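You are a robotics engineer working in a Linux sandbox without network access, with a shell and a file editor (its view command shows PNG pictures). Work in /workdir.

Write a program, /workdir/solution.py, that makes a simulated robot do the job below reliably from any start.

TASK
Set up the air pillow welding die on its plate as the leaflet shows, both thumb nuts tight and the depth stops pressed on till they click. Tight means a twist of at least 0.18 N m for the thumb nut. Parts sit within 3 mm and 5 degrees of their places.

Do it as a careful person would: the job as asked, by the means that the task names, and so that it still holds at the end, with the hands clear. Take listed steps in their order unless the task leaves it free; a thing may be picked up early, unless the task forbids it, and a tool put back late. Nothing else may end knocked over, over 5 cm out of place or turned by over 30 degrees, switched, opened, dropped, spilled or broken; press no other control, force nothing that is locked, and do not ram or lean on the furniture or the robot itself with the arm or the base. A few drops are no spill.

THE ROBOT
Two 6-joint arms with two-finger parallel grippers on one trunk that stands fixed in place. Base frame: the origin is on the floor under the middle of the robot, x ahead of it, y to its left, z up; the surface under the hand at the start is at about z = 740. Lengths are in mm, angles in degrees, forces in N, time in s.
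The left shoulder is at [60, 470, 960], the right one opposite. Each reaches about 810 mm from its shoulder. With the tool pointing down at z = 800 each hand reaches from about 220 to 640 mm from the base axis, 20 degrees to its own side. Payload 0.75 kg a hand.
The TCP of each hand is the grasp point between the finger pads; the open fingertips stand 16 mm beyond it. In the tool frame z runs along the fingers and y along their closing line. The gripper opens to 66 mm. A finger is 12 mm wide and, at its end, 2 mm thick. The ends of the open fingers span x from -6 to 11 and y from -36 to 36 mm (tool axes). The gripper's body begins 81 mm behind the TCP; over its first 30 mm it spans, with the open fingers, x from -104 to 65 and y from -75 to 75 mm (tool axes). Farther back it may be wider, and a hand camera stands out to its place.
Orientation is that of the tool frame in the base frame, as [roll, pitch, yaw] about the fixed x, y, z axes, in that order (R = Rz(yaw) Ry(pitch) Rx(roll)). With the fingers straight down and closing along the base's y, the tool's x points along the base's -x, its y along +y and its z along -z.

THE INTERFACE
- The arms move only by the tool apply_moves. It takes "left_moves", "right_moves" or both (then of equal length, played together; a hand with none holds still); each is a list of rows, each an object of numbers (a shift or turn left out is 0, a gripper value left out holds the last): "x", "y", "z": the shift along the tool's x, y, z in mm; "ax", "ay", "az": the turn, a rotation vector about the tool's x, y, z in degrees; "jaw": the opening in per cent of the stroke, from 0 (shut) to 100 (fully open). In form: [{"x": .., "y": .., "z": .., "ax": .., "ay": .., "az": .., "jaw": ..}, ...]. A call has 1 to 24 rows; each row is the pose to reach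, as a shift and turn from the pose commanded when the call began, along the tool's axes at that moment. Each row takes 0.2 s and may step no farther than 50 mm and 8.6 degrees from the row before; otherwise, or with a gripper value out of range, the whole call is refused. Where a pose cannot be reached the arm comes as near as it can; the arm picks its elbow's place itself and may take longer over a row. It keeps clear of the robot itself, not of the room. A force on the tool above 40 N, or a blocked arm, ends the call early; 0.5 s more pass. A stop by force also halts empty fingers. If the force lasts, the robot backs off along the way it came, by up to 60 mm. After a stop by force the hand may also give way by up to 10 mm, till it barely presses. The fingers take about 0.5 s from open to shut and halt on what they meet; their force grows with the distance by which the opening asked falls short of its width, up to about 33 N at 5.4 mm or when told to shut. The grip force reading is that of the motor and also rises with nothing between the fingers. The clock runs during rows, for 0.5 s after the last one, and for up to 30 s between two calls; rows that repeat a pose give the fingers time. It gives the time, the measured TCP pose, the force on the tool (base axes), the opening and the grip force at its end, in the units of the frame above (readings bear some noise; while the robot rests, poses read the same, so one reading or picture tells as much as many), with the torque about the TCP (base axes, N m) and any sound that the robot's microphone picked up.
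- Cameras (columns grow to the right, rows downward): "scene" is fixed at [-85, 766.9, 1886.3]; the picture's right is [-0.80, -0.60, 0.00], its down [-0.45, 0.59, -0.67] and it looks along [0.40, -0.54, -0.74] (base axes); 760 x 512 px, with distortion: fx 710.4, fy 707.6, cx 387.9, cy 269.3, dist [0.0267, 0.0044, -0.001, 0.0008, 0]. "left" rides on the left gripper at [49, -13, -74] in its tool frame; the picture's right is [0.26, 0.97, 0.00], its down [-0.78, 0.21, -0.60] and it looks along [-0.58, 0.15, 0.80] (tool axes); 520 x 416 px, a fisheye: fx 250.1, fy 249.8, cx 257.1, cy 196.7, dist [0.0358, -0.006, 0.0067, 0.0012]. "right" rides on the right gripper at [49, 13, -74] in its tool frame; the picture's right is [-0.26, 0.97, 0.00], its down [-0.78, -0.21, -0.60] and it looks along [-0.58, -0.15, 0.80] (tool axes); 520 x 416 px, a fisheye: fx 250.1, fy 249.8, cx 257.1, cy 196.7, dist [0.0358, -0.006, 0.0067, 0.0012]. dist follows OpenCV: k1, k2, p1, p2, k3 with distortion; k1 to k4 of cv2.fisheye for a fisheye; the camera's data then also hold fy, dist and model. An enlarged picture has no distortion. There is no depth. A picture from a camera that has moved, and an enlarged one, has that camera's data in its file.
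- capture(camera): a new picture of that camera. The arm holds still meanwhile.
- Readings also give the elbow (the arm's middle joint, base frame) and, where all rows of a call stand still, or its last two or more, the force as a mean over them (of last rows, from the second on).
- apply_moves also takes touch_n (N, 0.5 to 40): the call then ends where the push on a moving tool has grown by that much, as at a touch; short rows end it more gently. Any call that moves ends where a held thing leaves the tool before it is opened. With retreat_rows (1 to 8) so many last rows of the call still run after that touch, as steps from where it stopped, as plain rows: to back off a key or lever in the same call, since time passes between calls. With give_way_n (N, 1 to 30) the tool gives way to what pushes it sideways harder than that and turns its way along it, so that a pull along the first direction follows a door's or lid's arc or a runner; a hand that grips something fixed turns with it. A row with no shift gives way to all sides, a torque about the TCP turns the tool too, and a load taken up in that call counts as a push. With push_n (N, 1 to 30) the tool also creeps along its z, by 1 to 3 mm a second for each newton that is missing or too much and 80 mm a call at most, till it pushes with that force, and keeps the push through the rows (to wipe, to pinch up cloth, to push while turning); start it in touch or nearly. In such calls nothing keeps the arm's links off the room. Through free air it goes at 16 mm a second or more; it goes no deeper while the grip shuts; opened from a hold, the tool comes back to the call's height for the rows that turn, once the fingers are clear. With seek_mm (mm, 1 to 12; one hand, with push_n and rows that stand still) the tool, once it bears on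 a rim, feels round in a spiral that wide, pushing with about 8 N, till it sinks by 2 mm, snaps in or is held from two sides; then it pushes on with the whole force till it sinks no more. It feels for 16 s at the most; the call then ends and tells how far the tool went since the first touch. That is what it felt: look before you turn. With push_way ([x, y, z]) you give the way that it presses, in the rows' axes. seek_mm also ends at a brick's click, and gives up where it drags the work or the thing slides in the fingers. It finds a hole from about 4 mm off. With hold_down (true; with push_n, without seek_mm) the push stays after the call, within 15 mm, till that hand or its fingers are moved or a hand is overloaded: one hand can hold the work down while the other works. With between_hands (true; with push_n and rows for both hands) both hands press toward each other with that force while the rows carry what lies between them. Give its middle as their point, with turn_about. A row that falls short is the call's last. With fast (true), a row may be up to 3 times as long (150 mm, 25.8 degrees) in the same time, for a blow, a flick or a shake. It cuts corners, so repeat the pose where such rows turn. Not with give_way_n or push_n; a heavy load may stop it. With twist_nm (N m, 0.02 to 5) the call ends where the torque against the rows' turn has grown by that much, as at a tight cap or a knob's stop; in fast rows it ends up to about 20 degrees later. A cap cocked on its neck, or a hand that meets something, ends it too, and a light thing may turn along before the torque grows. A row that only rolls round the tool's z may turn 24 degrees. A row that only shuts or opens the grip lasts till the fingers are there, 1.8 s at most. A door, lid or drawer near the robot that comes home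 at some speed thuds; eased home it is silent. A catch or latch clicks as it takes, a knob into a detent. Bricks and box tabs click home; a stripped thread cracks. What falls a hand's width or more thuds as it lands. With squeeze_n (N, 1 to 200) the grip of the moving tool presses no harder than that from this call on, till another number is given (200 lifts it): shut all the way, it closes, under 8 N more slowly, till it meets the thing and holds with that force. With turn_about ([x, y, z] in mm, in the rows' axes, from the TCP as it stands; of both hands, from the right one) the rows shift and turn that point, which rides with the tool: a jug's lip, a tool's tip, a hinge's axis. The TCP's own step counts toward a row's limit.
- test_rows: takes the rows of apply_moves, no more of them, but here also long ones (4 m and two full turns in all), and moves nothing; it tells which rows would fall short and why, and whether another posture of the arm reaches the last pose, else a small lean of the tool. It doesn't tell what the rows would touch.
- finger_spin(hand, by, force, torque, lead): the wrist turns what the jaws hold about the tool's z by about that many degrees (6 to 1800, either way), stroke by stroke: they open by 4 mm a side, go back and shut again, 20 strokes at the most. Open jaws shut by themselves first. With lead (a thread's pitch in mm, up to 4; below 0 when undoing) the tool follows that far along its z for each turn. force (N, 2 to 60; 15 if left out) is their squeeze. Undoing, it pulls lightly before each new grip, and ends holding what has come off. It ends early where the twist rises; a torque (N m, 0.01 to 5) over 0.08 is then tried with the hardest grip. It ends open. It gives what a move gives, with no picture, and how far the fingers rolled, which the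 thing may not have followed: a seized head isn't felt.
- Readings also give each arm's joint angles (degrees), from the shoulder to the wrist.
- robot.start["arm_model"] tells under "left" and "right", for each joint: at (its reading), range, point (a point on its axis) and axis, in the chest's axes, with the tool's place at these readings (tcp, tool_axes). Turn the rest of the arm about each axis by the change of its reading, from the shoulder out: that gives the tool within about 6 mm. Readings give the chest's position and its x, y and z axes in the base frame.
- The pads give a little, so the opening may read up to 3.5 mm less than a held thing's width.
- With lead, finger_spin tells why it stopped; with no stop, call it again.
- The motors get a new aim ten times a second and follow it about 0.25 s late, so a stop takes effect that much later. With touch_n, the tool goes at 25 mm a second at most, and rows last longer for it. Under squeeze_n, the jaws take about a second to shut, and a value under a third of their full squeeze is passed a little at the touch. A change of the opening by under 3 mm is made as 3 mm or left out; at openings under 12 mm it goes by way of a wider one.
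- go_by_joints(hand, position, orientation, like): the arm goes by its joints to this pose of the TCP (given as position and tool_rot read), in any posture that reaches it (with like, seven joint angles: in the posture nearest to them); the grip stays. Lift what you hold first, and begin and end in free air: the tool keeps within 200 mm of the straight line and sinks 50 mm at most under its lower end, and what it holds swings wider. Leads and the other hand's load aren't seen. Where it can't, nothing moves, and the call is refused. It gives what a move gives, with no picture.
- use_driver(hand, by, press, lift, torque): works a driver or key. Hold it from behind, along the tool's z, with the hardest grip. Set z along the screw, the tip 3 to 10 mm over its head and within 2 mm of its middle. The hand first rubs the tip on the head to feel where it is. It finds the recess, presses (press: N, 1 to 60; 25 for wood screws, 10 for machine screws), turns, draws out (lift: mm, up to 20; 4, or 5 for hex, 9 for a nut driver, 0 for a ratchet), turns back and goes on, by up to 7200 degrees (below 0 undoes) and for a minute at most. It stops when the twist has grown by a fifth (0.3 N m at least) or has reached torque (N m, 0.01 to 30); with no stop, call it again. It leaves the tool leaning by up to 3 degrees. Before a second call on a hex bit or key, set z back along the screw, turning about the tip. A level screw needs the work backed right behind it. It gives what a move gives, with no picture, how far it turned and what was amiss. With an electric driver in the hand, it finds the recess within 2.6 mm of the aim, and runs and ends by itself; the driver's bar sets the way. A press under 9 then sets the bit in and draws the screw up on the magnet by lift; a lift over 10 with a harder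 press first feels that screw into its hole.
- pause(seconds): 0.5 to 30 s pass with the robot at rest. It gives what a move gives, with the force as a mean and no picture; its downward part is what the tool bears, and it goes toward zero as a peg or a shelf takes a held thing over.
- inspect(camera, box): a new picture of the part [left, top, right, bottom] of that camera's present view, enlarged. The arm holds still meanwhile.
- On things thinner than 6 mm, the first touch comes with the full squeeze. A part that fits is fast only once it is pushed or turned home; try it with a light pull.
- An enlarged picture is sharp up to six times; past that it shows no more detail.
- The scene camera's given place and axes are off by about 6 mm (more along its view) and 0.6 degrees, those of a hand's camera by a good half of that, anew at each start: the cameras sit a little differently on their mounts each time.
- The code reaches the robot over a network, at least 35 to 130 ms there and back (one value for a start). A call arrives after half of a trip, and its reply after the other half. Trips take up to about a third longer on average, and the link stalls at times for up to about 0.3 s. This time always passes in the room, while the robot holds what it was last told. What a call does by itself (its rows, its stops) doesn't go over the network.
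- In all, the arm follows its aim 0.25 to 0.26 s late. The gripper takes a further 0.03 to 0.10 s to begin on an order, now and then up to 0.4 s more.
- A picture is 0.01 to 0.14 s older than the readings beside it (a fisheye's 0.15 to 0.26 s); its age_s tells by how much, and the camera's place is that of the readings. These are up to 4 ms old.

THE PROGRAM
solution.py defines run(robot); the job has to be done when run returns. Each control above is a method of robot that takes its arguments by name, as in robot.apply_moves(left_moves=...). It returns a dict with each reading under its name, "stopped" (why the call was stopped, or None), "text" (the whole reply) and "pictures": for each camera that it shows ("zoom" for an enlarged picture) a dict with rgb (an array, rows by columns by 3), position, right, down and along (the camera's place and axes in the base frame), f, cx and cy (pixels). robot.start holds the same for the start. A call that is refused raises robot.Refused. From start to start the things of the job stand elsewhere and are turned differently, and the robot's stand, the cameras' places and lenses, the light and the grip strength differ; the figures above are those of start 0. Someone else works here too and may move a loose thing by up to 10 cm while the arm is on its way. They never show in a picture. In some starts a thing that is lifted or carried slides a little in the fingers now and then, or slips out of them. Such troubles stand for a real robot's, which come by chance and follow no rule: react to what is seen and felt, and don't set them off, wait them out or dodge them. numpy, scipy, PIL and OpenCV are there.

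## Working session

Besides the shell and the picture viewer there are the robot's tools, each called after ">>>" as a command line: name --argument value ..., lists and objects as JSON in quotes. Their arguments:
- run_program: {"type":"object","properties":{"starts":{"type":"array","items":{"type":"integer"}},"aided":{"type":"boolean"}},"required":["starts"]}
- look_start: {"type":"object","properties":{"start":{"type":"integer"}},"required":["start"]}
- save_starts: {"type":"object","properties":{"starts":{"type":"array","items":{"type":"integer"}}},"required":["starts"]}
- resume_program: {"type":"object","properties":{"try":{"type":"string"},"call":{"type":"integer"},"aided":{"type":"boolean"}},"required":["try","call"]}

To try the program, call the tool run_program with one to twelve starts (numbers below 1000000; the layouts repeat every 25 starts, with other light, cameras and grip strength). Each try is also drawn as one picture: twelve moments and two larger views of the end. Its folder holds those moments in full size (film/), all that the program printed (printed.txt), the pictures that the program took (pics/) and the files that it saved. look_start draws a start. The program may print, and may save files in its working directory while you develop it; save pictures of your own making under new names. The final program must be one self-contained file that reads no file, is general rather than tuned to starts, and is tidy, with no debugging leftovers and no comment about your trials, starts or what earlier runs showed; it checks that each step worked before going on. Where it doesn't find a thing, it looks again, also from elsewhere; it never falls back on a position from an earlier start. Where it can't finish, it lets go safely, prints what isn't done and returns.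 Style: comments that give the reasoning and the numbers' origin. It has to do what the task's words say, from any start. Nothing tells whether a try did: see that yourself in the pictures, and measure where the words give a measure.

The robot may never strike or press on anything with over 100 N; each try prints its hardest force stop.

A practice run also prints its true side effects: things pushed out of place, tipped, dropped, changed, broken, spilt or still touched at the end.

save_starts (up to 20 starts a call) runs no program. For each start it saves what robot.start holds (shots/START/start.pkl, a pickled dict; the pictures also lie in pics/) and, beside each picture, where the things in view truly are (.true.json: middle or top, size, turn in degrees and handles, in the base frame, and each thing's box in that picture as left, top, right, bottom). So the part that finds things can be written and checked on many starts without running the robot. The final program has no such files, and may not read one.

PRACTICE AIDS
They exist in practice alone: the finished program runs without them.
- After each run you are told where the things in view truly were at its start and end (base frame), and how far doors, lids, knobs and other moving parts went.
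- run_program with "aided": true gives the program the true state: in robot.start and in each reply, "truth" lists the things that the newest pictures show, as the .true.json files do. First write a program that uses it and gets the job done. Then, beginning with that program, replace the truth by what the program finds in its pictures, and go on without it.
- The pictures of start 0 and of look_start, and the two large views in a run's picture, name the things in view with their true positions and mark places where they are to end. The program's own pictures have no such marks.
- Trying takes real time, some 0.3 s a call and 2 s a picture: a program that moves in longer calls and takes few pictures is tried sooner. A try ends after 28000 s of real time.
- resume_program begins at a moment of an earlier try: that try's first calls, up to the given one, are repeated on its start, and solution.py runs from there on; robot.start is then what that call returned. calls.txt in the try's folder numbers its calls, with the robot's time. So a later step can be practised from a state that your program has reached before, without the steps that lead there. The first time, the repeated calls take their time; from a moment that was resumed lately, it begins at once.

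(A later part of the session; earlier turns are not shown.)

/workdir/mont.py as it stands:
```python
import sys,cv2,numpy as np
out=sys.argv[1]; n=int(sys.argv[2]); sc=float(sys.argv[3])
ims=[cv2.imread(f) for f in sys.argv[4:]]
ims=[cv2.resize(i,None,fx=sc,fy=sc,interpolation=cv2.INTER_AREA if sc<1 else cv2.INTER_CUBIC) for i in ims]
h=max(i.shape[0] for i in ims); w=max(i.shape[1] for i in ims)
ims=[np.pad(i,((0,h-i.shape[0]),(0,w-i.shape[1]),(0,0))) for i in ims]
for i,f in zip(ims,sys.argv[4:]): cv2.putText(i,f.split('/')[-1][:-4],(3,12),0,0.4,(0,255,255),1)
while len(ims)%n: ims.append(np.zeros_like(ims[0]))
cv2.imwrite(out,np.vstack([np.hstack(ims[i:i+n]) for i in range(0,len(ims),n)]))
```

View /workdir/pics/a.png

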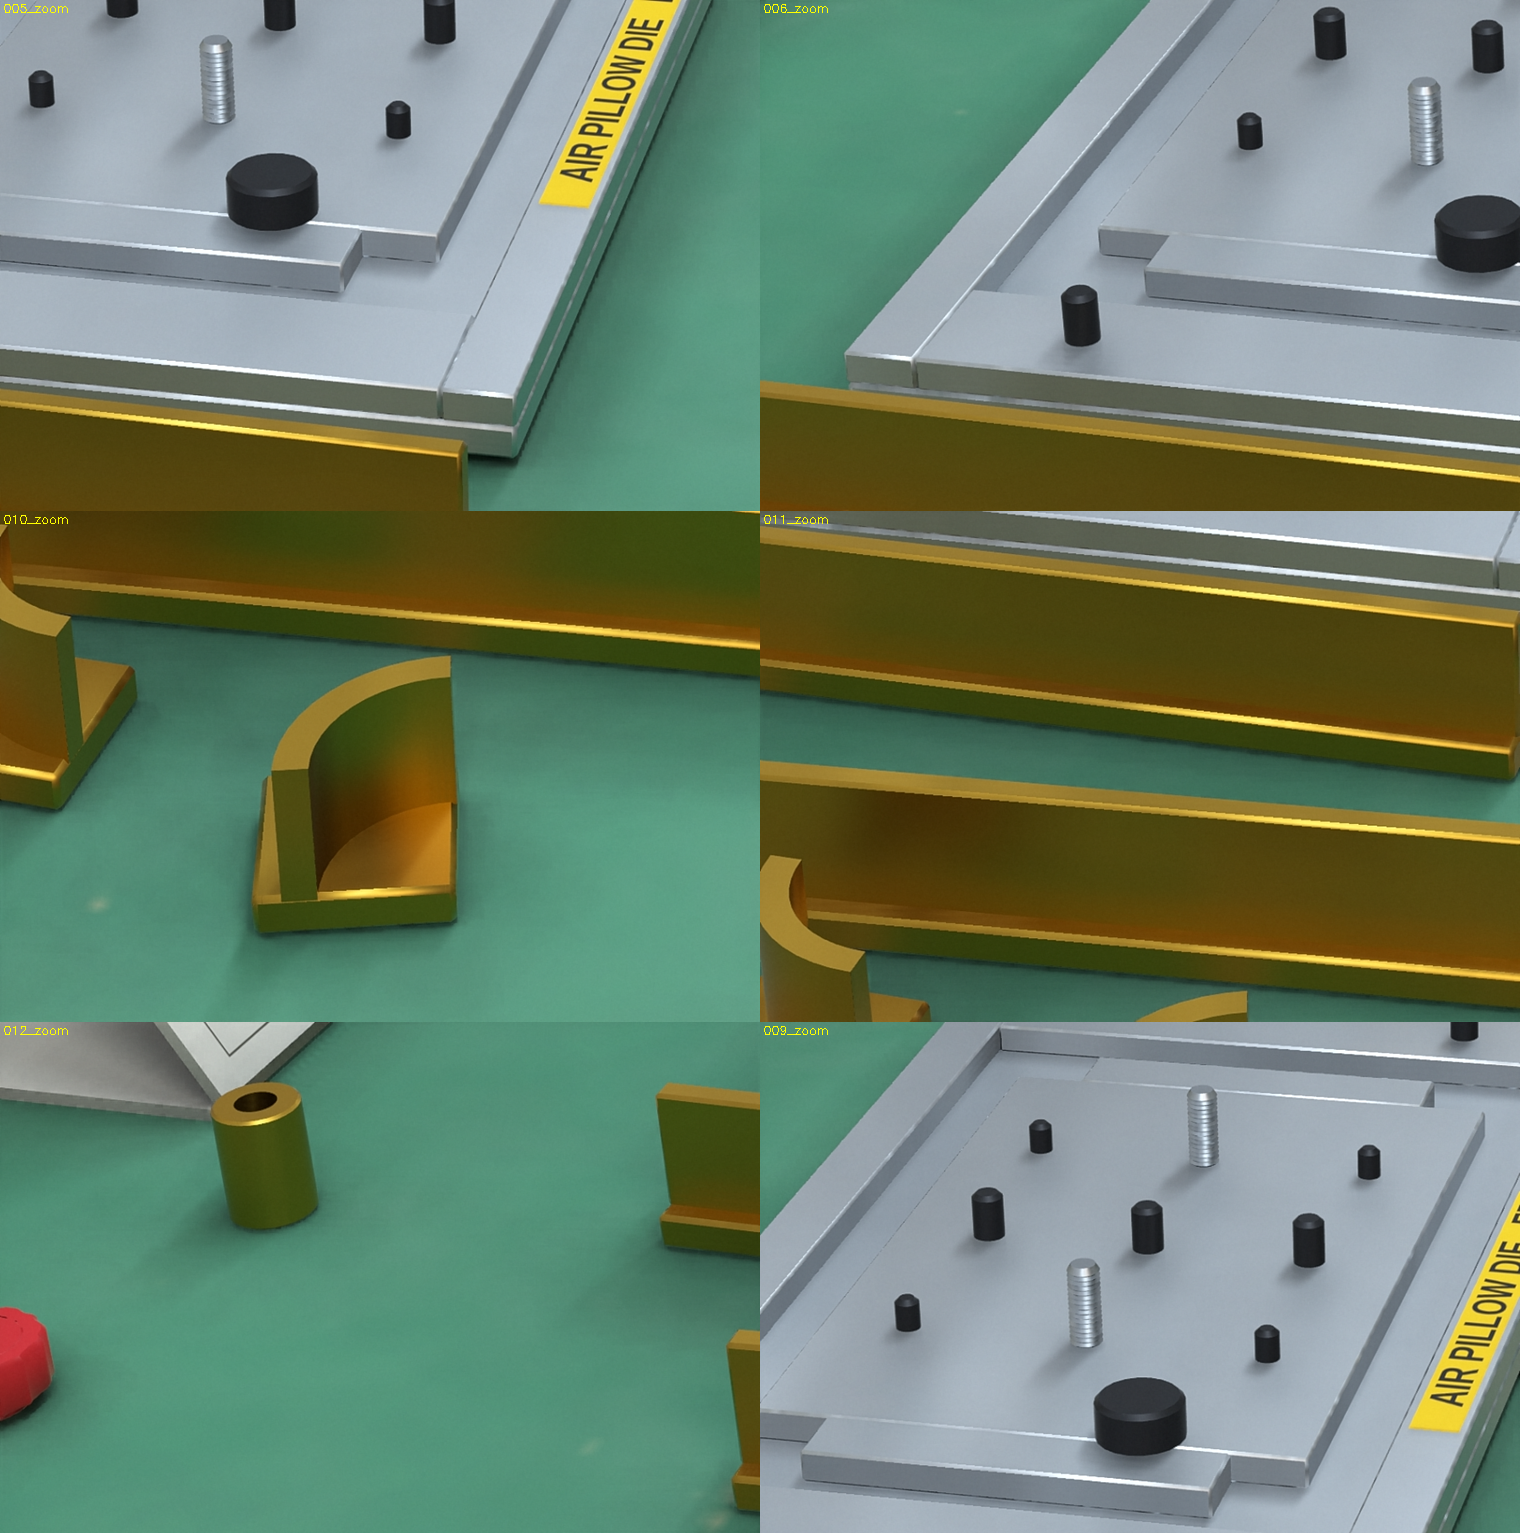

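View /workdir/pics/b.png

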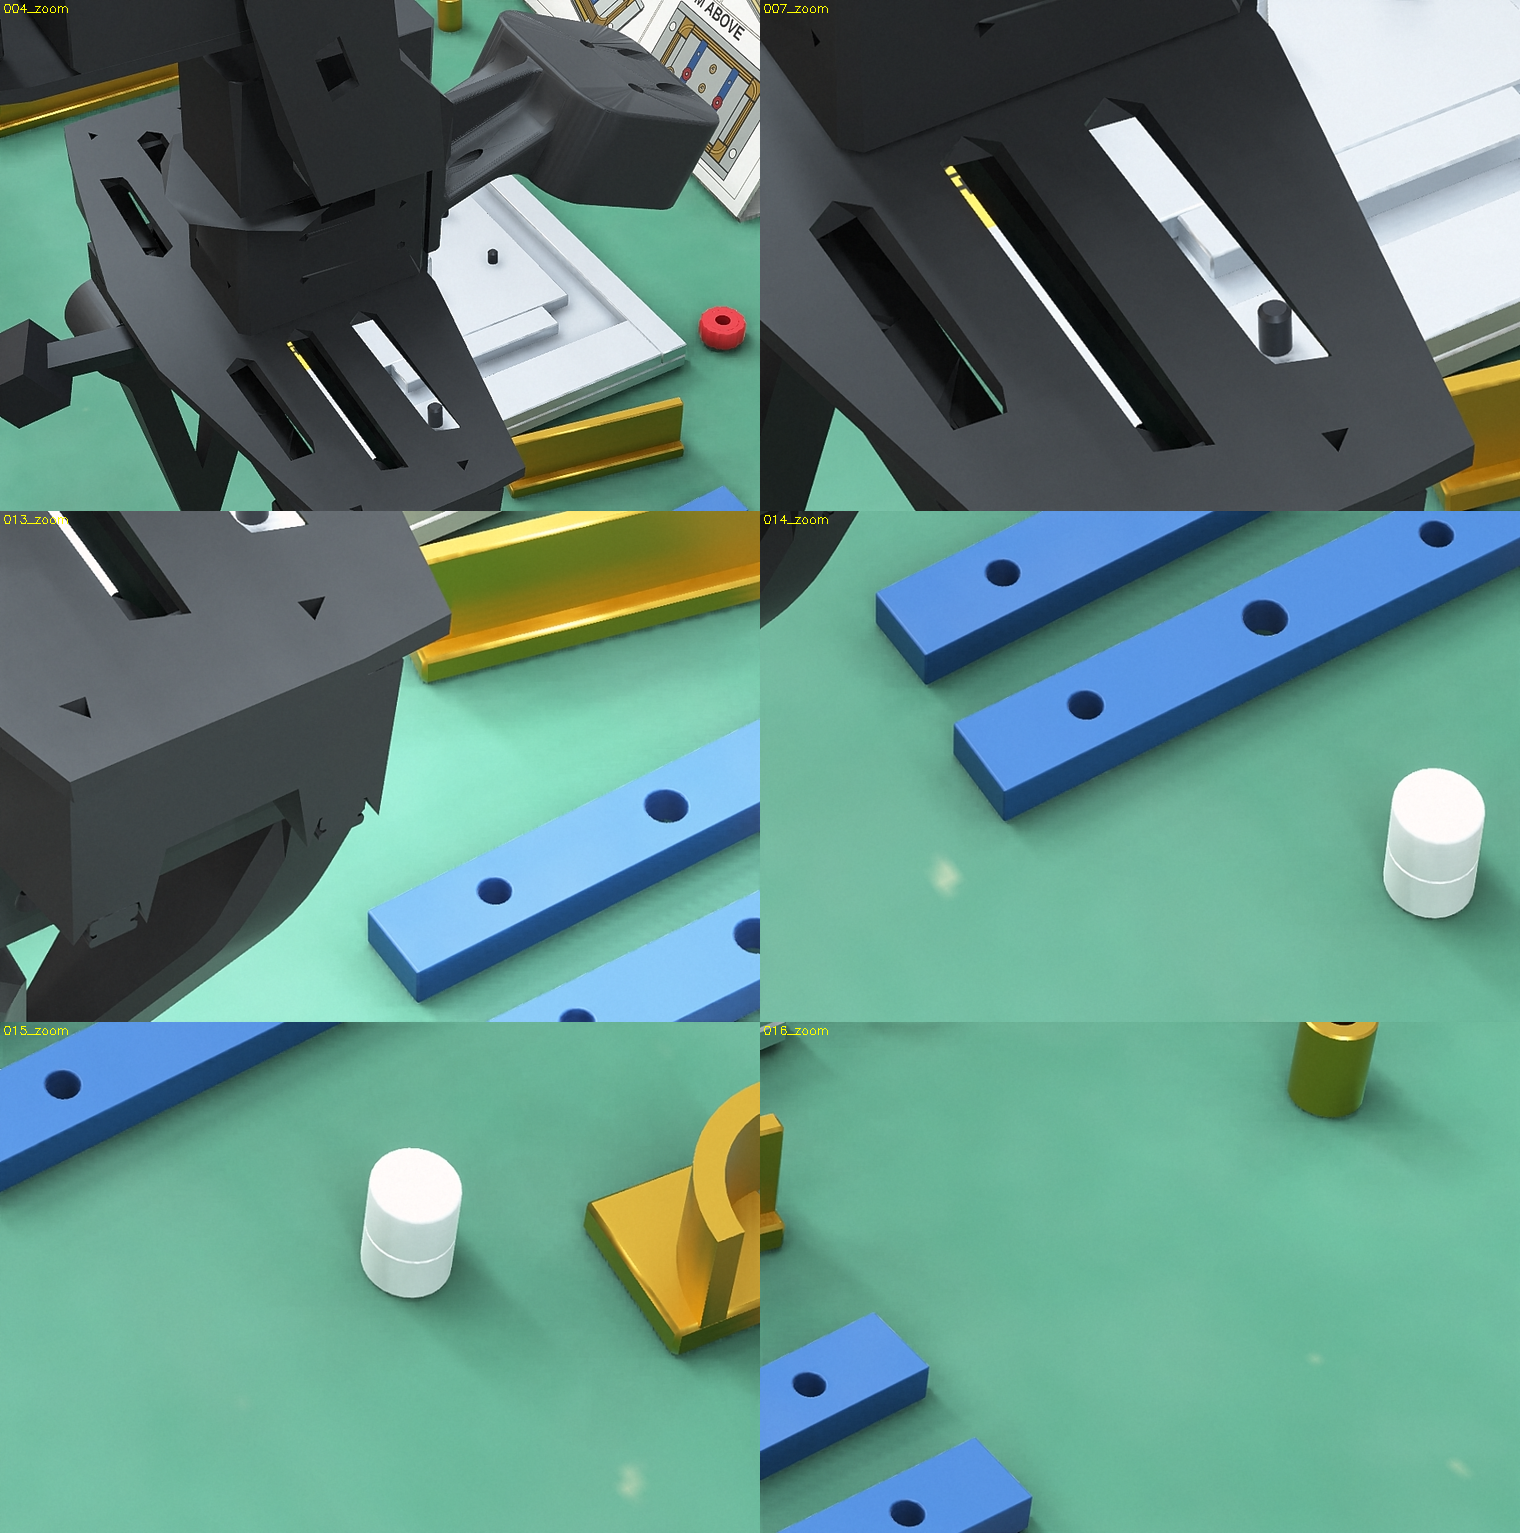

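```bash
cd /workdir; cat > solution.py <<'E'
import numpy as np, cv2, pickle
from scipy.spatial.transform import Rotation as Rot
LOG=[]
def run(robot):
    def call(n,**k):
        r=getattr(robot,n)(**k); LOG.append((n,k,r)); return r
    print(robot.test_rows(left_moves=[{'x':-200,'y':-200,'z':200}])['text'])
    for h,s in (('left',1),('right',-1)):
        call('go_by_joints',hand=h,position=[300,450*s,1050],orientation=[180,0,180])
    for h,s in (('left',1),('right',-1)):
        for p,yaw in (([500,0,900],180),([555,0,840],180),([555,60*s,820],180-90*s),([555,60*s,820],180+90*s),([500,300*s,900],180),([500,280*s,820],180)):
            r=call('go_by_joints',hand=h,position=[p[0],p[1],p[2]+50],orientation=[180,0,yaw])
            r=call('apply_moves',**{h+'_moves':[{'z':25},{'z':50},{'z':50}]})
            if p[2]==900 and p[1]==0 and s==1: print(r['text'], r.keys(), r['pictures'].keys())
            r=call('capture',camera=h)
            r=call('inspect',camera=h,box=[130,100,390,308])
        r=call('go_by_joints',hand=h,position=[300,450*s,1050],orientation=[180,0,180])
        for j in (0,30,60,100):
            r=call('apply_moves',**{h+'_moves':[{'jaw':j}]*3})
            r=call('capture',camera=h)
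    pickle.dump(LOG,open('log.pkl','wb'))
E
```

```text
(no output)
```

>>> run_program --starts '[0]' --aided true

```text
start 0: the program crashed; ended at 3 s after 4 calls; force stops 0; side effects: none; picture: runs/004_start0/film.png
truly, at the start (base frame, mm): die plate middle [555.0, 0.0, 759.0], turned -90.0 degrees; corner rule middle [470.0, 357.0, 757.0], turned -83.0 degrees; corner rule middle [578.0, 342.0, 757.0], turned -13.0 degrees; corner rule middle [389.0, -290.0, 757.0], turned -99.0 degrees; corner rule middle [526.0, -422.0, 757.0], turned 62.0 degrees; long rule middle [526.0, 221.0, 757.0], turned -5.0 degrees; short rule middle [466.0, -229.0, 757.0], turned -1.0 degrees; clamp bar middle [513.0, -283.0, 745.0], turned -97.0 degrees; long rule middle [569.0, 277.0, 757.0], turned -4.0 degrees; short rule middle [639.0, -233.0, 757.0], turned 1.0 degrees; clamp bar middle [527.0, -368.0, 745.0], turned -86.0 degrees; valve ring middle [663.0, 440.0, 753.0], turned -81.0 degrees; quilting button middle [394.0, 428.0, 753.0], turned -82.0 degrees; quilting button middle [745.0, 223.0, 753.0], turned -77.0 degrees; quilting button middle [656.0, -323.0, 753.0], turned -120.0 degrees; thumb nut middle [741.0, 272.0, 747.0], turned -87.0 degrees
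truly, at the end (base frame, mm): die plate middle [555.0, 0.0, 759.0], turned -90.0 degrees; corner rule middle [470.0, 357.0, 757.0], turned -83.0 degrees; corner rule middle [578.0, 342.0, 757.0], turned -13.0 degrees; corner rule middle [389.0, -290.0, 757.0], turned -99.0 degrees; corner rule middle [526.0, -422.0, 757.0], turned 62.0 degrees; long rule middle [526.0, 221.0, 757.0], turned -5.0 degrees; short rule middle [466.0, -229.0, 757.0], turned -1.0 degrees; clamp bar middle [513.0, -283.0, 745.0], turned -97.0 degrees; long rule middle [569.0, 277.0, 757.0], turned -4.0 degrees; short rule middle [639.0, -233.0, 757.0], turned 1.0 degrees; clamp bar middle [527.0, -368.0, 745.0], turned -86.0 degrees; valve ring middle [663.0, 440.0, 753.0], turned -81.0 degrees; quilting button middle [394.0, 428.0, 753.0], turned -82.0 degrees; quilting button middle [745.0, 223.0, 753.0], turned -77.0 degrees; quilting button middle [656.0, -323.0, 753.0], turned -120.0 degrees; thumb nut middle [741.0, 272.0, 747.0], turned -87.0 degrees
left hand would fall short: row 1 (row 1: the arm is stretched; short by 62.0 mm and 0.0 degrees; no clear posture reaches the last pose from here; it does with the tool turned by [-21.0, -21.0, 0.0] degrees about the base axes)
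Traceback (most recent call last):
  File "solution.py", line 12, in run
    r=call('go_by_joints',hand=h,position=[p[0],p[1],p[2]+50],orientation=[180,0,yaw])
  File "solution.py", line 6, in call
    r=getattr(robot,n)(**k); LOG.append((n,k,r)); return r
Refused: it found no way there; nothing moved
```

```bash
cd /workdir; cat runs/002_start17/pics/004_zoom.json; echo; python3 - <<'E'
import json,numpy as np,cv2
c=json.load(open('runs/002_start17/pics/004_zoom.json'))
def bp(u,v,z):
    d=np.array(c['along'])+(u-c['cx'])/c['f']*np.array(c['right'])+(v-c['cy'])/c['f']*np.array(c['down'])
    p=np.array(c['position']); return (p+d*(z-p[2])/d[2])[:2]
pts=dict(FR=(737,86,756),NR=(688,487,756),rimFR=(667,109,756),rimNR=(623,443,756),rimFL=(102,31,756),rimNL=(49,362,756),islFL=(168,74,756),islFR=(590,133,756),islNR=(555,399,756),islNL=(127,340,756),
 earFL=(126,104,756),earNL=(95,297,756),earFR=(622,174,756),earNR=(597,368,756),
 stopL=(54,84,768),stopR=(670,377,768),boss=(147,254,766),pinFL=(260,126,764),pinNL=(232,307,764),pinFR=(486,157,764),pinNR=(460,339,764),bF=(372,145,768),bM=(359,230,768),bN=(347,315,768),studL=(245,209,779),studR=(474,241,779))
o=bp(*pts['bM'])
for k,p in pts.items(): print(k,np.round(bp(*p),1),np.round(bp(*p)-o,1))
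E
```

```text
{"position": [299.9, -50.1, 1864.5], "right": [0.1456, -0.9893, 0.0], "down": [-0.9798, -0.1442, -0.1384], "along": [0.1369, 0.0202, -0.9904], "f": 2360.9, "cx": 411.5, "cy": 463.1, "age_s": 0.042}
FR [ 658.8 -156.8] [ 100.2 -170. ]
NR [ 460.9 -158.7] [ -97.7 -171.9]
rimFR [ 642.4 -124.7] [  83.9 -137.9]
rimNR [ 477.3 -125.4] [ -81.3 -138.7]
rimFL [641.2 152.4] [ 82.6 139.1]
rimNL [476.1 150.6] [-82.4 137.4]
islFL [624.5 117.2] [ 66.  103.9]
islFR [625.1 -89.4] [  66.6 -102.7]
islNR [493.5 -90.6] [ -65.  -103.8]
islNL [492.1 115.6] [-66.5 102.3]
earFL [606.7 134.9] [ 48.2 121.6]
earNL [510.5 134.1] [-48.1 120.9]
earFR [ 607.2 -107.4] [  48.6 -120.7]
earNR [ 511.3 -108.3] [ -47.3 -121.6]
stopL [608.2 168.7] [ 49.6 155.4]
stopR [ 509.7 -142.3] [ -48.8 -155.6]
boss [532.8 111.4] [-25.8  98.1]
pinFL [603.1  68.1] [44.6 54.9]
pinNL [513.7  67.6] [-44.9  54.3]
pinFR [603.8 -41.4] [ 45.2 -54.7]
pinNR [514.1 -41.8] [-44.4 -55. ]
bF [600.6  13.3] [42.  0.]
bM [558.6  13.3] [0. 0.]
bN [517.   12.8] [-41.5  -0.5]
studL [558.2  67.3] [-0.4 54. ]
studR [558.6 -41.7] [  0.  -54.9]
```

View /workdir/runs/004_start0/film.png

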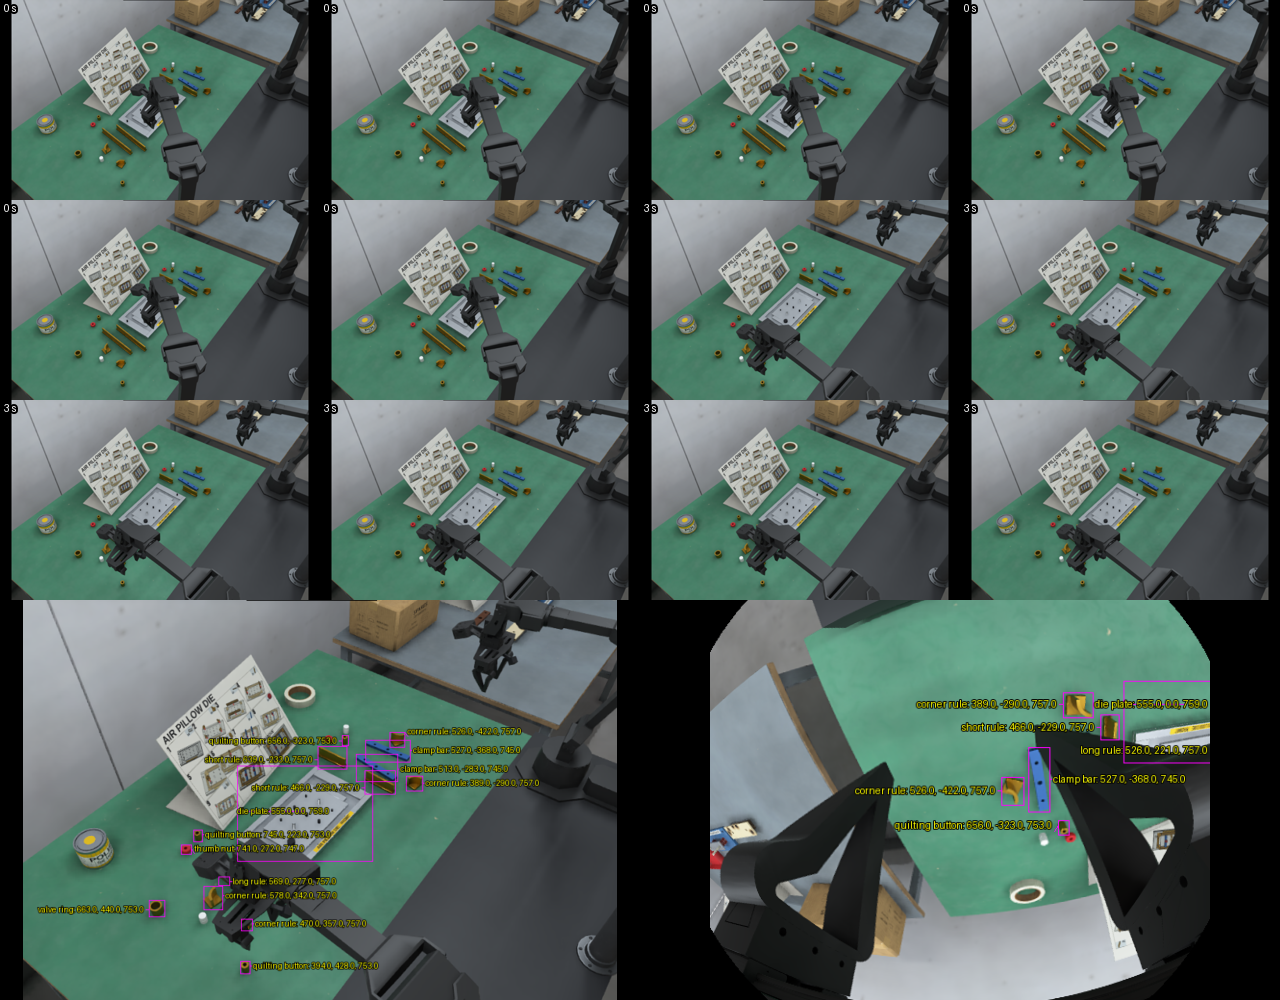

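```bash
mkdir -p /workdir/src; cd /workdir; cat > src/kin.py <<'E'
import numpy as np, cv2, pickle
from scipy.spatial.transform import Rotation as Rot

SIDE = {'left': 1, 'right': -1}
UPPER = np.array([59.55, 300.0]); FORE = 300.0; HAND = 199.7
def rx(a):
    c, s = np.cos(np.radians(a)), np.sin(np.radians(a)); return np.array([[1, 0, 0], [0, c, -s], [0, s, c]])
def ry(a):
    c, s = np.cos(np.radians(a)), np.sin(np.radians(a)); return np.array([[c, 0, s], [0, 1, 0], [-s, 0, c]])
def rz(a):
    c, s = np.cos(np.radians(a)), np.sin(np.radians(a)); return np.array([[c, -s, 0], [s, c, 0], [0, 0, 1]])
def pose(R=np.eye(3), p=(0, 0, 0)):
    T = np.eye(4); T[:3, :3] = R; T[:3, 3] = p; return T
def inv(T):
    return pose(T[:3, :3].T, -T[:3, :3].T @ T[:3, 3])
def rotvec(R):
    return np.degrees(Rot.from_matrix(R).as_rotvec())
def rotm(v):
    return cv2.Rodrigues(np.radians(np.asarray(v, float)))[0]
def wrap(a):
    return (a + 180) % 360 - 180
def fk(h, q):
    """q: six angles (waist, shoulder, elbow, roll, pitch, spin) as read"""
    s = SIDE[h]
    R = rz(-s * q[0]) @ ry(q[1])
    p = np.array([60, 470 * s, 960.]) + R @ [UPPER[0], 0, UPPER[1]]
    R = R @ ry(q[2] - 90)
    p = p + R[:, 0] * FORE
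    R = R @ rx(-s * q[3]) @ ry(q[4]) @ rx(-s * q[5]) @ ry(90)
    return pose(R, p + R[:, 2] * HAND)
def ik(h, T, flip=False):
    s = SIDE[h]
    w = T[:3, 3] - T[:3, 2] * HAND - [60, 470 * s, 960.]
    d = np.linalg.norm(w); L = np.hypot(*UPPER); off = np.degrees(np.arctan2(*UPPER))
    if d >= L + FORE: return None
    az = np.degrees(np.arctan2(w[1], w[0])); el = np.degrees(np.arctan2(w[2], np.hypot(w[0], w[1])))
    bend = np.degrees(np.arccos((d * d - L * L - FORE ** 2) / (2 * L * FORE)))
    up = np.degrees(np.arccos((d * d + L * L - FORE ** 2) / (2 * L * d)))
    q1 = 90 - off - el - up; q2 = bend + off
    M = (rz(az) @ ry(q1 + q2 - 90)).T @ T[:3, :3] @ ry(-90)
    b = np.degrees(np.arccos(np.clip(M[0, 0], -1, 1)))
    a = np.degrees(np.arctan2(M[1, 0], -M[2, 0])); c = np.degrees(np.arctan2(M[0, 1], M[0, 2]))
    if flip: a, b, c = wrap(a + 180), -b, wrap(c + 180)
    return np.array([-s * az, q1, q2, -s * a, b, -s * c])
def read_pose(r, h):
    return pose(Rot.from_euler('xyz', r[h + '_tool_rot'], degrees=True).as_matrix(), r[h + '_position'])
def read_q(r, h):
    return np.delete(r[h + '_joint angles'], 2)
def tool(az, tilt, over=False):
    """fingers lean toward azimuth az by tilt; over: camera on top"""
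    R = rz(az) @ ry(180 - tilt)
    return R @ rz(180) if over else R
def reach(h, T):
    return np.linalg.norm(T[:3, 3] - T[:3, 2] * HAND - [60, 470 * SIDE[h], 960.])
E
python3 - <<'E'
import sys; sys.path.insert(0,'src')
from kin import *
for i in (0,1,2,3):
    r=pickle.load(open(f'shots/{i}/start.pkl','rb'))
    for h in SIDE:
        T=read_pose(r,h); q=np.delete(r['arm_model'][h]['at'],2)
        F=fk(h,q); print(h,np.round(F[:3,3]-T[:3,3],2),np.round(rotvec(F[:3,:3].T@T[:3,:3]),2),np.round(ik(h,T)-q,2))
print(tool(0,0).round(2),tool(0,30).round(2))
for az in (-70,-55,-43,-30,-15):
  for over in (0,1):
    T=pose(tool(az,35,over),[555,0,800]); print(az,over,reach('left',T).round(),np.round(ik('left',T)),np.round(ik('left',T,True)))
E
```

```text
left [-0.27  0.02  0.04] [-0.05 -0.08 -0.07] [ 0.02  0.02 -0.02 -0.09 -0.04  0.09]
right [ 0.06 -0.14  0.27] [ 0.04 -0.09  0.08] [ 0.01 -0.09  0.16  0.02 -0.17  0.09]
left [-0.19 -0.09  0.09] [-0.01 -0.03 -0.09] [-0.01  0.01  0.01 -0.03 -0.03  0.07]
right [-0.1   0.24  0.15] [-0.    0.01  0.09] [-0.03 -0.05  0.1   0.   -0.05  0.06]
left [0.1  0.17 0.29] [-0.01 -0.03 -0.06] [ 0.04 -0.01  0.06 -0.03 -0.08  0.11]
right [ 0.06 -0.09 -0.13] [-0.03 -0.04  0.05] [ 0.02 -0.04  0.03 -0.01 -0.05  0.07]
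left [-0.17 -0.08 -0.04] [ 0.01 -0.06 -0.07] [-0.01 -0.02  0.02 -0.03 -0.05  0.06]
right [-0.09  0.22  0.16] [ 0.02 -0.05  0.02] [-0.   -0.03  0.07 -0.05 -0.06  0.02]
[[-1.  0.  0.]
 [ 0.  1.  0.]
 [-0.  0. -1.]] [[-0.87  0.    0.5 ]
 [ 0.    1.    0.  ]
 [-0.5   0.   -0.87]]
-70 0 582.0 [ 38.  63.  43.  25.  46. -44.] [  38.   63.   43. -155.  -46.  136.]
-70 1 582.0 [ 38.  63.  43.  25.  46. 136.] [  38.   63.   43. -155.  -46.  -44.]
-55 0 571.0 [ 41.  59.  50.  13.  37. -22.] [  41.   59.   50. -167.  -37.  158.]
-55 1 571.0 [ 41.  59.  50.  13.  37. 158.] [  41.   59.   50. -167.  -37.  -22.]
-43 0 568.0 [44. 58. 52. -1. 35.  1.] [  44.   58.   52.  179.  -35. -179.]
-43 1 568.0 [  44.   58.   52.   -1.   35. -179.] [ 44.  58.  52. 179. -35.   1.]
-30 0 572.0 [ 46.  59.  50. -15.  38.  25.] [  46.   59.   50.  165.  -38. -155.]
-30 1 572.0 [  46.   59.   50.  -15.   38. -155.] [ 46.  59.  50. 165. -38.  25.]
-15 0 585.0 [ 49.  63.  42. -26.  48.  47.] [  49.   63.   42.  154.  -48. -133.]
-15 1 585.0 [  49.   63.   42.  -26.   48. -133.] [ 49.  63.  42. 154. -48.  47.]
```

```bash
cd /workdir; cat > src/dev.py <<'E'
LOG=[]
class Dev:
    def __init__(s, robot):
        s.robot=robot; s.r=robot.start; s.cmd={h:read_pose(s.r,h) for h in SIDE}
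        LOG.append(('start',{},robot.start,dict(s.cmd)))
    def call(s,n,**k):
        r=getattr(s.robot,n)(**k)
        if 'left_position' in r: s.r=r
        LOG.append((n,k,r,dict(s.cmd)))
        if r['stopped']: print(len(LOG)-1,'STOP',r['stopped'])
        return r
    def goj(s,h,T):
        s.cmd[h]=T
        return s.call('go_by_joints',hand=h,position=T[:3,3].tolist(),orientation=Rot.from_matrix(T[:3,:3]).as_euler('xyz',degrees=True).tolist())
    def rows(s,h,Ts,jaw=None,**k):
        I=inv(s.cmd[h]); rows=[]
        for T in Ts:
            D=I@T; row=dict(zip(('x','y','z','ax','ay','az'),[*map(float,D[:3,3]),*map(float,rotvec(D[:3,:3]))]))
            if jaw is not None: row['jaw']=jaw
            rows.append(row)
        s.cmd[h]=Ts[-1]
        return s.call('apply_moves',**{h+'_moves':rows},**k)
    def line(s,h,T,step=30,turn=8,hold=0,**k):
        A=s.cmd[h]; v=rotvec(A[:3,:3].T@T[:3,:3]); d=T[:3,3]-A[:3,3]
        n=max(1,int(np.ceil(max(np.linalg.norm(d)/step,np.linalg.norm(v)/turn))))
        Ts=[pose(A[:3,:3]@rotm(v*i/n),A[:3,3]+d*i/n) for i in range(1,n+1)]+[T]*hold
        for i in range(0,len(Ts),24):
            r=s.rows(h,Ts[i:i+24],**k)
            if r['stopped']: break
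        return r
    def jaw(s,h,j,n=3,**k): return s.rows(h,[s.cmd[h]]*n,jaw=j,**k)
    def now(s,h): return read_pose(s.r,h)
    def save(s): pickle.dump(LOG,open('log.pkl','wb'))
def run(robot):
    d=Dev(robot)
    try: exp(d)
    finally: d.save()
E
cat > exp.py <<'E'
def exp(d):
    for h,s in SIDE.items():
        d.goj(h,pose(tool(0,0),[300,450*s,1000]))
    h='left'
    for j in (0,30,60,100):
        d.jaw(h,j); d.call('capture',camera=h)
    # gripper outline
    c=d.robot.start['pictures']['scene']
    for az in (0,90):
        d.goj(h,pose(tool(az,0),[380,300,1130]))
        d.call('capture',camera='scene')
    d.goj(h,pose(tool(0,0),[400,300,1000]))
    for az,tilt,over,p in ((-43,35,0,[555,0,900]),(-43,35,0,[555,0,850]),(-43,25,0,[555,55,830]),(-60,35,1,[530,30,900]),(-60,35,1,[555,0,850]),(-90,45,1,[480,30,850]),(-90,0,0,[480,130,850]),(0,0,0,[480,130,850]),(0,0,0,[480,300,900])):
        T=pose(tool(az,tilt,over),p)
        print(np.round(ik(h,T)))
        if np.abs(ik(h,T)-ik(h,d.cmd[h])).max()>60:
            d.line(h,pose(d.cmd[h][:3,:3],d.cmd[h][:3,3]+[-50,50,80])); d.goj(h,pose(T[:3,:3],T[:3,3]+[-50,50,80]))
        d.line(h,T,hold=2); d.call('capture',camera=h)
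    T0=pose(tool(-43,35),[555,0,850])
    d.goj(h,pose(tool(-43,35),[500,50,950])); d.line(h,T0,hold=2)
    for ax in range(3):
        for st in [1]*6+[-1]*12+[1]*6:
            T=d.cmd[h].copy(); T[ax,3]+=st; d.rows(h,[T])
    for i in range(4): d.call('pause',seconds=1)
E
cat src/kin.py src/dev.py exp.py > solution.py
```

```text
(no output)
```

>>> run_program --starts '[14]' --aided true

```text
start 14: the program ran to its end; ended at 113 s after 119 calls; force stops 0; side effects: none; picture: runs/005_start14/film.png
truly, at the start (base frame, mm): die plate middle [555.0, 0.0, 759.0], turned -90.0 degrees; corner rule middle [409.0, 374.0, 757.0], turned -63.0 degrees; corner rule middle [496.0, 347.0, 757.0], turned 17.0 degrees; corner rule middle [395.0, -375.0, 757.0], turned -118.0 degrees; corner rule middle [475.0, -399.0, 757.0], turned 122.0 degrees; long rule middle [535.0, 220.0, 757.0], turned 6.0 degrees; short rule middle [514.0, -238.0, 757.0], turned -9.0 degrees; clamp bar middle [534.0, -293.0, 745.0], turned -89.0 degrees; long rule middle [499.0, 302.0, 757.0], turned 0.0 degrees; short rule middle [680.0, -216.0, 757.0], turned -14.0 degrees; clamp bar middle [561.0, -337.0, 745.0], turned -89.0 degrees; valve ring middle [625.0, 438.0, 753.0], turned -60.0 degrees; quilting button middle [545.0, 434.0, 753.0], turned -91.0 degrees; quilting button middle [710.0, 214.0, 753.0], turned -110.0 degrees; quilting button middle [755.0, -283.0, 753.0], turned -107.0 degrees; thumb nut middle [646.0, 325.0, 747.0], turned -72.0 degrees
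truly, at the end (base frame, mm): die plate middle [555.0, 0.0, 759.0], turned -90.0 degrees; corner rule middle [409.0, 374.0, 757.0], turned -63.0 degrees; corner rule middle [496.0, 347.0, 757.0], turned 17.0 degrees; corner rule middle [395.0, -375.0, 757.0], turned -118.0 degrees; corner rule middle [475.0, -399.0, 757.0], turned 122.0 degrees; long rule middle [535.0, 220.0, 757.0], turned 6.0 degrees; short rule middle [514.0, -238.0, 757.0], turned -9.0 degrees; clamp bar middle [534.0, -293.0, 745.0], turned -89.0 degrees; long rule middle [499.0, 302.0, 757.0], turned 0.0 degrees; short rule middle [680.0, -216.0, 757.0], turned -14.0 degrees; clamp bar middle [561.0, -337.0, 745.0], turned -89.0 degrees; valve ring middle [625.0, 438.0, 753.0], turned -60.0 degrees; quilting button middle [710.0, 214.0, 753.0], turned -110.0 degrees; quilting button middle [755.0, -283.0, 753.0], turned -107.0 degrees; thumb nut middle [646.0, 325.0, 747.0], turned -72.0 degrees; depth stop middle [659.0, 389.0, 752.0], turned -103.0 degrees
[44. 51. 46. -0. 48.  1.]
[44. 54. 51. -1. 41.  1.]
[40. 52. 54.  2. 49. -4.]
[ 40.  42.  63.  17.  43. 150.]
[ 40.  56.  47.  16.  45. 152.]
[35. 44. 74. 53. 46. 92.]
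[ 39.  44.  62.   0.  74. -51.]
[39. 44. 62. -0. 74. 39.]
[22. 24. 88. -0. 68. 22.]
```

```bash
cd /workdir; ls runs/005_start14/pics | grep png | head -70 | tr '\n' ' '; python3 - <<'E'
import sys; sys.path.insert(0,'src')
from kin import *
np.set_printoptions(suppress=True,linewidth=200)
L=pickle.load(open('runs/005_start14/log.pkl','rb'))
h='left'
for i,(n,k,r,c) in enumerate(L):
    if 'left_position' in r and (i<44 or True):
        T=read_pose(r,h); 
        print(i,n[:5],r['time_s'],np.round(c[h][:3,3]),np.round(T[:3,3]-c[h][:3,3],1),np.round(ik(h,T)-ik(h,c[h]),1),r['left_wrist_force'],list(r['pictures'].keys()) if i<5 else '') if i<60 or i%3==0 else 0
E
```

```text
000_left.png 000_right.png 000_scene.png 005_left.png 007_left.png 009_left.png 012_left.png 014_scene.png 016_scene.png 020_left.png 022_left.png 024_left.png 029_left.png 031_left.png 036_left.png 041_left.png 046_left.png 048_left.png 0 start 0.0 [357. 217. 973.] [0. 0. 0.] [0. 0. 0. 0. 0. 0.] [-0.3, 0.3, 0.7] ['scene', 'right', 'left']
1 go_by 1.5 [ 300.  450. 1000.] [ 0.9 -2.1 -3.6] [ 0.5  0.9 -0.1 -0.  -0.1  0.4] [6.2, -1.8, 1.4] []
2 go_by 3.7 [ 300.  450. 1000.] [-0.1 -1.4 -4.2] [ 0.4  0.8  0.2 -0.  -0.1  0.3] [6.6, -1.5, 1.7] []
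3 apply 5.2 [ 300.  450. 1000.] [-0.5 -0.7 -4.5] [ 0.   0.8  0.2  0.2 -0.  -0.2] [5.9, -2.0, 1.1] []
5 apply 7.5 [ 300.  450. 1000.] [-0.6 -1.  -4.6] [ 0.   0.8  0.3  0.3 -0.1 -0.1] [2.1, 0.2, 1.1] 
7 apply 8.9 [ 300.  450. 1000.] [-0.9 -1.3 -4.5] [ 0.   0.7  0.3  0.4 -0.  -0.2] [1.7, -1.1, 0.8] 
9 apply 10.4 [ 300.  450. 1000.] [-0.7 -0.7 -4.6] [ 0.1  0.7  0.3  0.1 -0.1 -0.1] [2.3, 1.1, 1.5] 
11 go_by 12.2 [ 380.  300. 1130.] [-0.6  2.1 -6.6] [-0.3  0.2  1.1  0.  -0.1 -0.5] [-6.9, 4.8, -6.0] 
13 go_by 14.2 [ 380.  300. 1130.] [ 0.3  1.5 -6.5] [-0.2  0.6  0.6 -0.1  0.2 -0.4] [-5.9, 4.0, -4.8] 
15 go_by 16.2 [ 400.  300. 1000.] [-1.4 -2.1 -2. ] [ 0.4  0.4 -0.1 -0.   0.3  0.6] [-1.4, -2.0, 2.8] 
16 apply 19.5 [555.   0. 900.] [ -3.3   7.3 -15.7] [-0.2 -0.1  2.6 -0.3 -0.6  0.7] [-11.6, 12.4, 0.7] 
18 apply 21.0 [555.   0. 850.] [-2.6  5.1 -8.5] [-0.2 -0.1  1.5  0.  -0.3  0.3] [-0.3, -0.4, 3.1] 
20 apply 22.4 [555.  55. 830.] [ -3.4   5.7 -19.7] [-0.2  1.4  0.6  0.2  0.  -0. ] [6.3, -4.8, -1.8] 
22 apply 23.8 [505. 105. 910.] [ -4.4  -0.1 -21.8] [ 0.3  2.   0.3  0.  -0.1  0.3] [9.5, -9.1, -1.9] 
23 go_by 26.6 [480.  80. 980.] [ -1.6  -0.4 -21.3] [ 0.2  2.   0.2 -0.3  0.1 -0.2] [11.0, -7.8, -1.2] 
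24 apply 28.3 [530.  30. 900.] [ -1.6   6.3 -13. ] [-0.3  0.5  1.1 -0.2  0.1 -0.2] [-10.9, 9.4, 1.0] 
26 apply 30.0 [555.   0. 850.] [ -1.7   7.2 -13.5] [-0.3  0.3  1.4 -0.2 -0.1 -0.4] [-12.0, 12.6, 1.5] 
28 apply 31.4 [505.  50. 930.] [ -2.4  -0.3 -23.8] [ 0.3  2.3 -0.1 -0.6  0.1  0.8] [10.1, -9.6, -0.6] 
29 go_by 32.9 [430.  80. 930.] [ -3.4  -0.3 -18.6] [ 0.3  1.9  0.2 -0.2 -0.2 -0. ] [9.0, -6.8, -3.1] 
30 apply 34.7 [480.  30. 850.] [ -3.3   5.1 -10.7] [-0.2  0.5  1.   0.1  0.  -0.5] [-8.5, 7.6, 2.7] 
32 apply 36.1 [430.  80. 930.] [ -3.6  -3.  -18.1] [ 0.5  2.   0.   0.2 -0.4 -0.5] [7.7, -4.6, -3.7] 
33 go_by 38.7 [430. 180. 930.] [ -2.9   5.  -16.8] [-0.3  1.6  0.8  0.1  0.1  0.5] [-1.8, 1.1, -4.4] 
34 apply 40.5 [480. 130. 850.] [-1.4  5.3 -9.4] [-0.3  1.  -0.  -0.   0.7 -0.2] [-10.9, 8.9, 0.3] 
36 apply 41.9 [430. 180. 930.] [ -2.   -2.7 -17.1] [ 0.4  2.2 -0.2 -0.1 -0.2  0.6] [10.3, -7.9, -1.8] 
37 go_by 43.8 [430. 180. 930.] [ -2.6  -0.1 -16. ] [ 0.3  1.8  0.3 -0.2 -0.2 -0.2] [8.0, -7.4, -0.8] 
38 apply 45.6 [480. 130. 850.] [ -3.7   4.9 -10.1] [-0.1  0.5  1.1 -0.2 -0.2 -0.1] [-11.2, 8.9, 1.2] 
40 apply 47.8 [480. 300. 900.] [ -4.2  -0.6 -15.7] [ 0.3  1.7  0.4  0.  -0.2  0.3] [11.3, -5.1, -0.8] 
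42 go_by 49.2 [500.  50. 950.] [ -6.1   2.7 -13.1] [ 0.2  0.5  1.  -0.   0.6  0.5] [-9.3, 7.6, 0.4] 
43 apply 51.2 [555.   0. 850.] [ -9.1   2.2 -13.7] [ 0.5 -0.   2.1 -0.4 -0.2  0.9] [-12.8, 11.6, 0.5] 
44 apply 52.0 [556.   0. 850.] [ -8.4   1.8 -13.5] [ 0.5  0.2  1.5 -0.4  0.2  0.8] [-13.1, 11.4, 1.8] 
45 apply 52.7 [557.   0. 850.] [ -7.9   1.5 -14.8] [ 0.5  0.4  1.4 -0.4 -0.   0.8] [-13.6, 11.2, 1.7] 
46 apply 53.5 [558.   0. 850.] [ -8.1   1.2 -14.9] [ 0.5  0.5  1.2 -0.5  0.2  0.9] [-13.3, 12.1, 2.0] 
47 apply 54.3 [559.   0. 850.] [ -7.8   2.  -14.8] [ 0.4  0.4  1.4 -0.4  0.1  0.7] [-14.0, 11.6, 2.1] 
48 apply 55.1 [560.   0. 850.] [ -7.6   1.2 -14.3] [ 0.5  0.5  1.2 -0.4  0.1  0.8] [-13.2, 11.9, 1.6] 
49 apply 55.9 [561.   0. 850.] [ -7.6   0.6 -14. ] [ 0.5  0.6  1.  -0.5  0.3  0.9] [-14.2, 11.5, 1.2] 
50 apply 56.6 [560.   0. 850.] [ -5.6   1.3 -13.8] [ 0.3  0.8  0.4 -0.4  0.6  0.8] [-2.5, 2.0, 2.0] 
51 apply 57.4 [559.   0. 850.] [ -4.4   1.2 -13.7] [ 0.3  1.  -0.  -0.4  0.7  0.6] [1.4, -3.1, 2.4] 
52 apply 58.2 [558.   0. 850.] [ -3.5   1.2 -14.7] [ 0.2  1.3 -0.3 -0.2  0.7  0.4] [5.6, -5.1, 1.5] 
53 apply 58.9 [557.   0. 850.] [ -3.8   2.3 -18.1] [ 0.1  1.4  0.  -0.3  0.5  0.5] [6.8, -7.6, 0.1] 
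54 apply 59.7 [556.   0. 850.] [ -2.9   2.9 -18.9] [ 0.   1.6 -0.3 -0.2  0.6  0.3] [7.2, -6.3, 0.8] 
55 apply 60.5 [555.   0. 850.] [ -2.8   4.2 -21.5] [-0.   1.8 -0.2 -0.2  0.7  0.1] [10.1, -8.8, -0.6] 
56 apply 61.2 [554.   0. 850.] [ -2.9   5.1 -24.8] [-0.1  2.  -0.1 -0.2  0.5  0.1] [12.0, -11.0, -0.9] 
57 apply 62.0 [553.   0. 850.] [ -2.4   5.6 -26. ] [-0.2  2.2 -0.2 -0.1  0.6 -0.1] [12.1, -9.3, -2.2] 
58 apply 62.8 [552.   0. 850.] [ -2.3   7.  -29. ] [-0.2  2.4 -0.1 -0.3  0.6  0.1] [15.0, -13.5, -3.3] 
59 apply 63.5 [551.   0. 850.] [ -1.6   7.1 -29.5] [-0.3  2.7 -0.5 -0.2  0.9  0. ] [14.8, -12.3, -3.9] 
60 apply 64.3 [550.   0. 850.] [ -2.    7.2 -30.1] [-0.3  2.6 -0.3 -0.3  0.7  0.2] [12.8, -11.9, -4.4] 
63 apply 66.6 [551.   0. 850.] [ -4.    7.  -29.8] [-0.1  2.2  0.4 -0.4  0.4  0.3] [4.3, -2.9, -3.7] 
66 apply 68.9 [554.   0. 850.] [ -6.1   5.1 -25.5] [ 0.1  1.6  0.9 -0.5  0.2  0.7] [-7.6, 6.6, -1.2] 
69 apply 71.2 [555.   2. 850.] [ -7.    2.7 -24.2] [ 0.3  1.8  0.3 -0.4  0.6  0.7] [1.1, -4.1, -2.4] 
72 apply 73.5 [555.   5. 850.] [ -7.8   1.8 -28.4] [ 0.4  2.3  0.1 -0.4  0.5  0.8] [11.4, -13.4, -2.8] 
75 apply 75.8 [555.   4. 850.] [ -7.8   4.7 -30. ] [ 0.2  2.   0.9 -0.3  0.2  0.6] [-1.2, 1.0, -3.4] 
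78 apply 78.1 [555.   1. 850.] [ -5.1   5.9 -23.7] [-0.   1.4  0.9 -0.2  0.3  0.2] [-6.5, 7.2, -1.2] 
81 apply 80.4 [555.  -2. 850.] [ -2.1   6.6 -16.3] [-0.3  0.9  0.7 -0.1  0.4 -0. ] [-10.7, 12.3, 1.3] 
84 apply 82.7 [555.  -5. 850.] [ -0.9   7.4 -14.8] [-0.4  0.7  0.9 -0.   0.2 -0.2] [-11.8, 13.1, 1.2] 
87 apply 85.1 [555.  -4. 850.] [ -1.1   5.  -14.5] [-0.2  1.1 -0.  -0.2  0.7  0. ] [-0.1, 0.1, 2.3] 
90 apply 87.4 [555.  -1. 850.] [ -3.1   4.  -21.2] [ 0.   1.7 -0.  -0.4  0.5  0.4] [8.2, -8.7, -0.8] 
93 apply 89.7 [555.   0. 852.] [ -4.9   4.3 -26.8] [ 0.1  2.   0.4 -0.4  0.2  0.5] [5.3, -4.5, -3.5] 
96 apply 92.0 [555.   0. 855.] [ -5.4   5.  -29.7] [ 0.1  2.2  0.5 -0.3  0.2  0.5] [3.6, -3.8, -3.2] 
99 apply 94.3 [555.   0. 854.] [ -5.4   4.7 -28.1] [ 0.1  2.   0.5 -0.3  0.3  0.5] [11.2, -10.6, -2.9] 
102 apply 96.6 [555.   0. 851.] [ -5.    4.3 -24.5] [ 0.1  1.8  0.3 -0.4  0.5  0.5] [2.6, -2.6, -1.4] 
105 apply 98.9 [555.   0. 848.] [ -4.4   3.8 -20.7] [ 0.1  1.5  0.2 -0.4  0.6  0.5] [1.5, -1.6, 0.1] 
108 apply 101.2 [555.   0. 845.] [ -4.    3.5 -17.8] [ 0.1  1.2  0.3 -0.2  0.5  0.4] [2.8, -3.8, 0.5] 
111 apply 103.5 [555.   0. 846.] [ -4.    3.5 -18.9] [ 0.1  1.3  0.4 -0.2  0.3  0.4] [-0.7, 0.8, -0.8] 
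114 apply 105.8 [555.   0. 849.] [ -4.5   3.9 -22.2] [ 0.1  1.5  0.5 -0.4  0.1  0.5] [2.5, -2.3, -0.9] 
117 pause 109.7 [555.   0. 850.] [ -4.8   4.  -23. ] [ 0.1  1.6  0.4 -0.4  0.4  0.5] [1.4, -2.6, -1.7] 
```

```bash
cd /workdir; R=runs/005_start14/pics; python3 mont.py pics/a.png 3 1 $R/005_left.png $R/007_left.png $R/012_left.png $R/020_left.png $R/022_left.png $R/024_left.png $R/029_left.png $R/031_left.png $R/036_left.png $R/041_left.png $R/046_left.png $R/048_left.png;  python3 mont.py pics/b.png 2 1 $R/014_scene.png $R/016_scene.png
```

```text
(no output)
```

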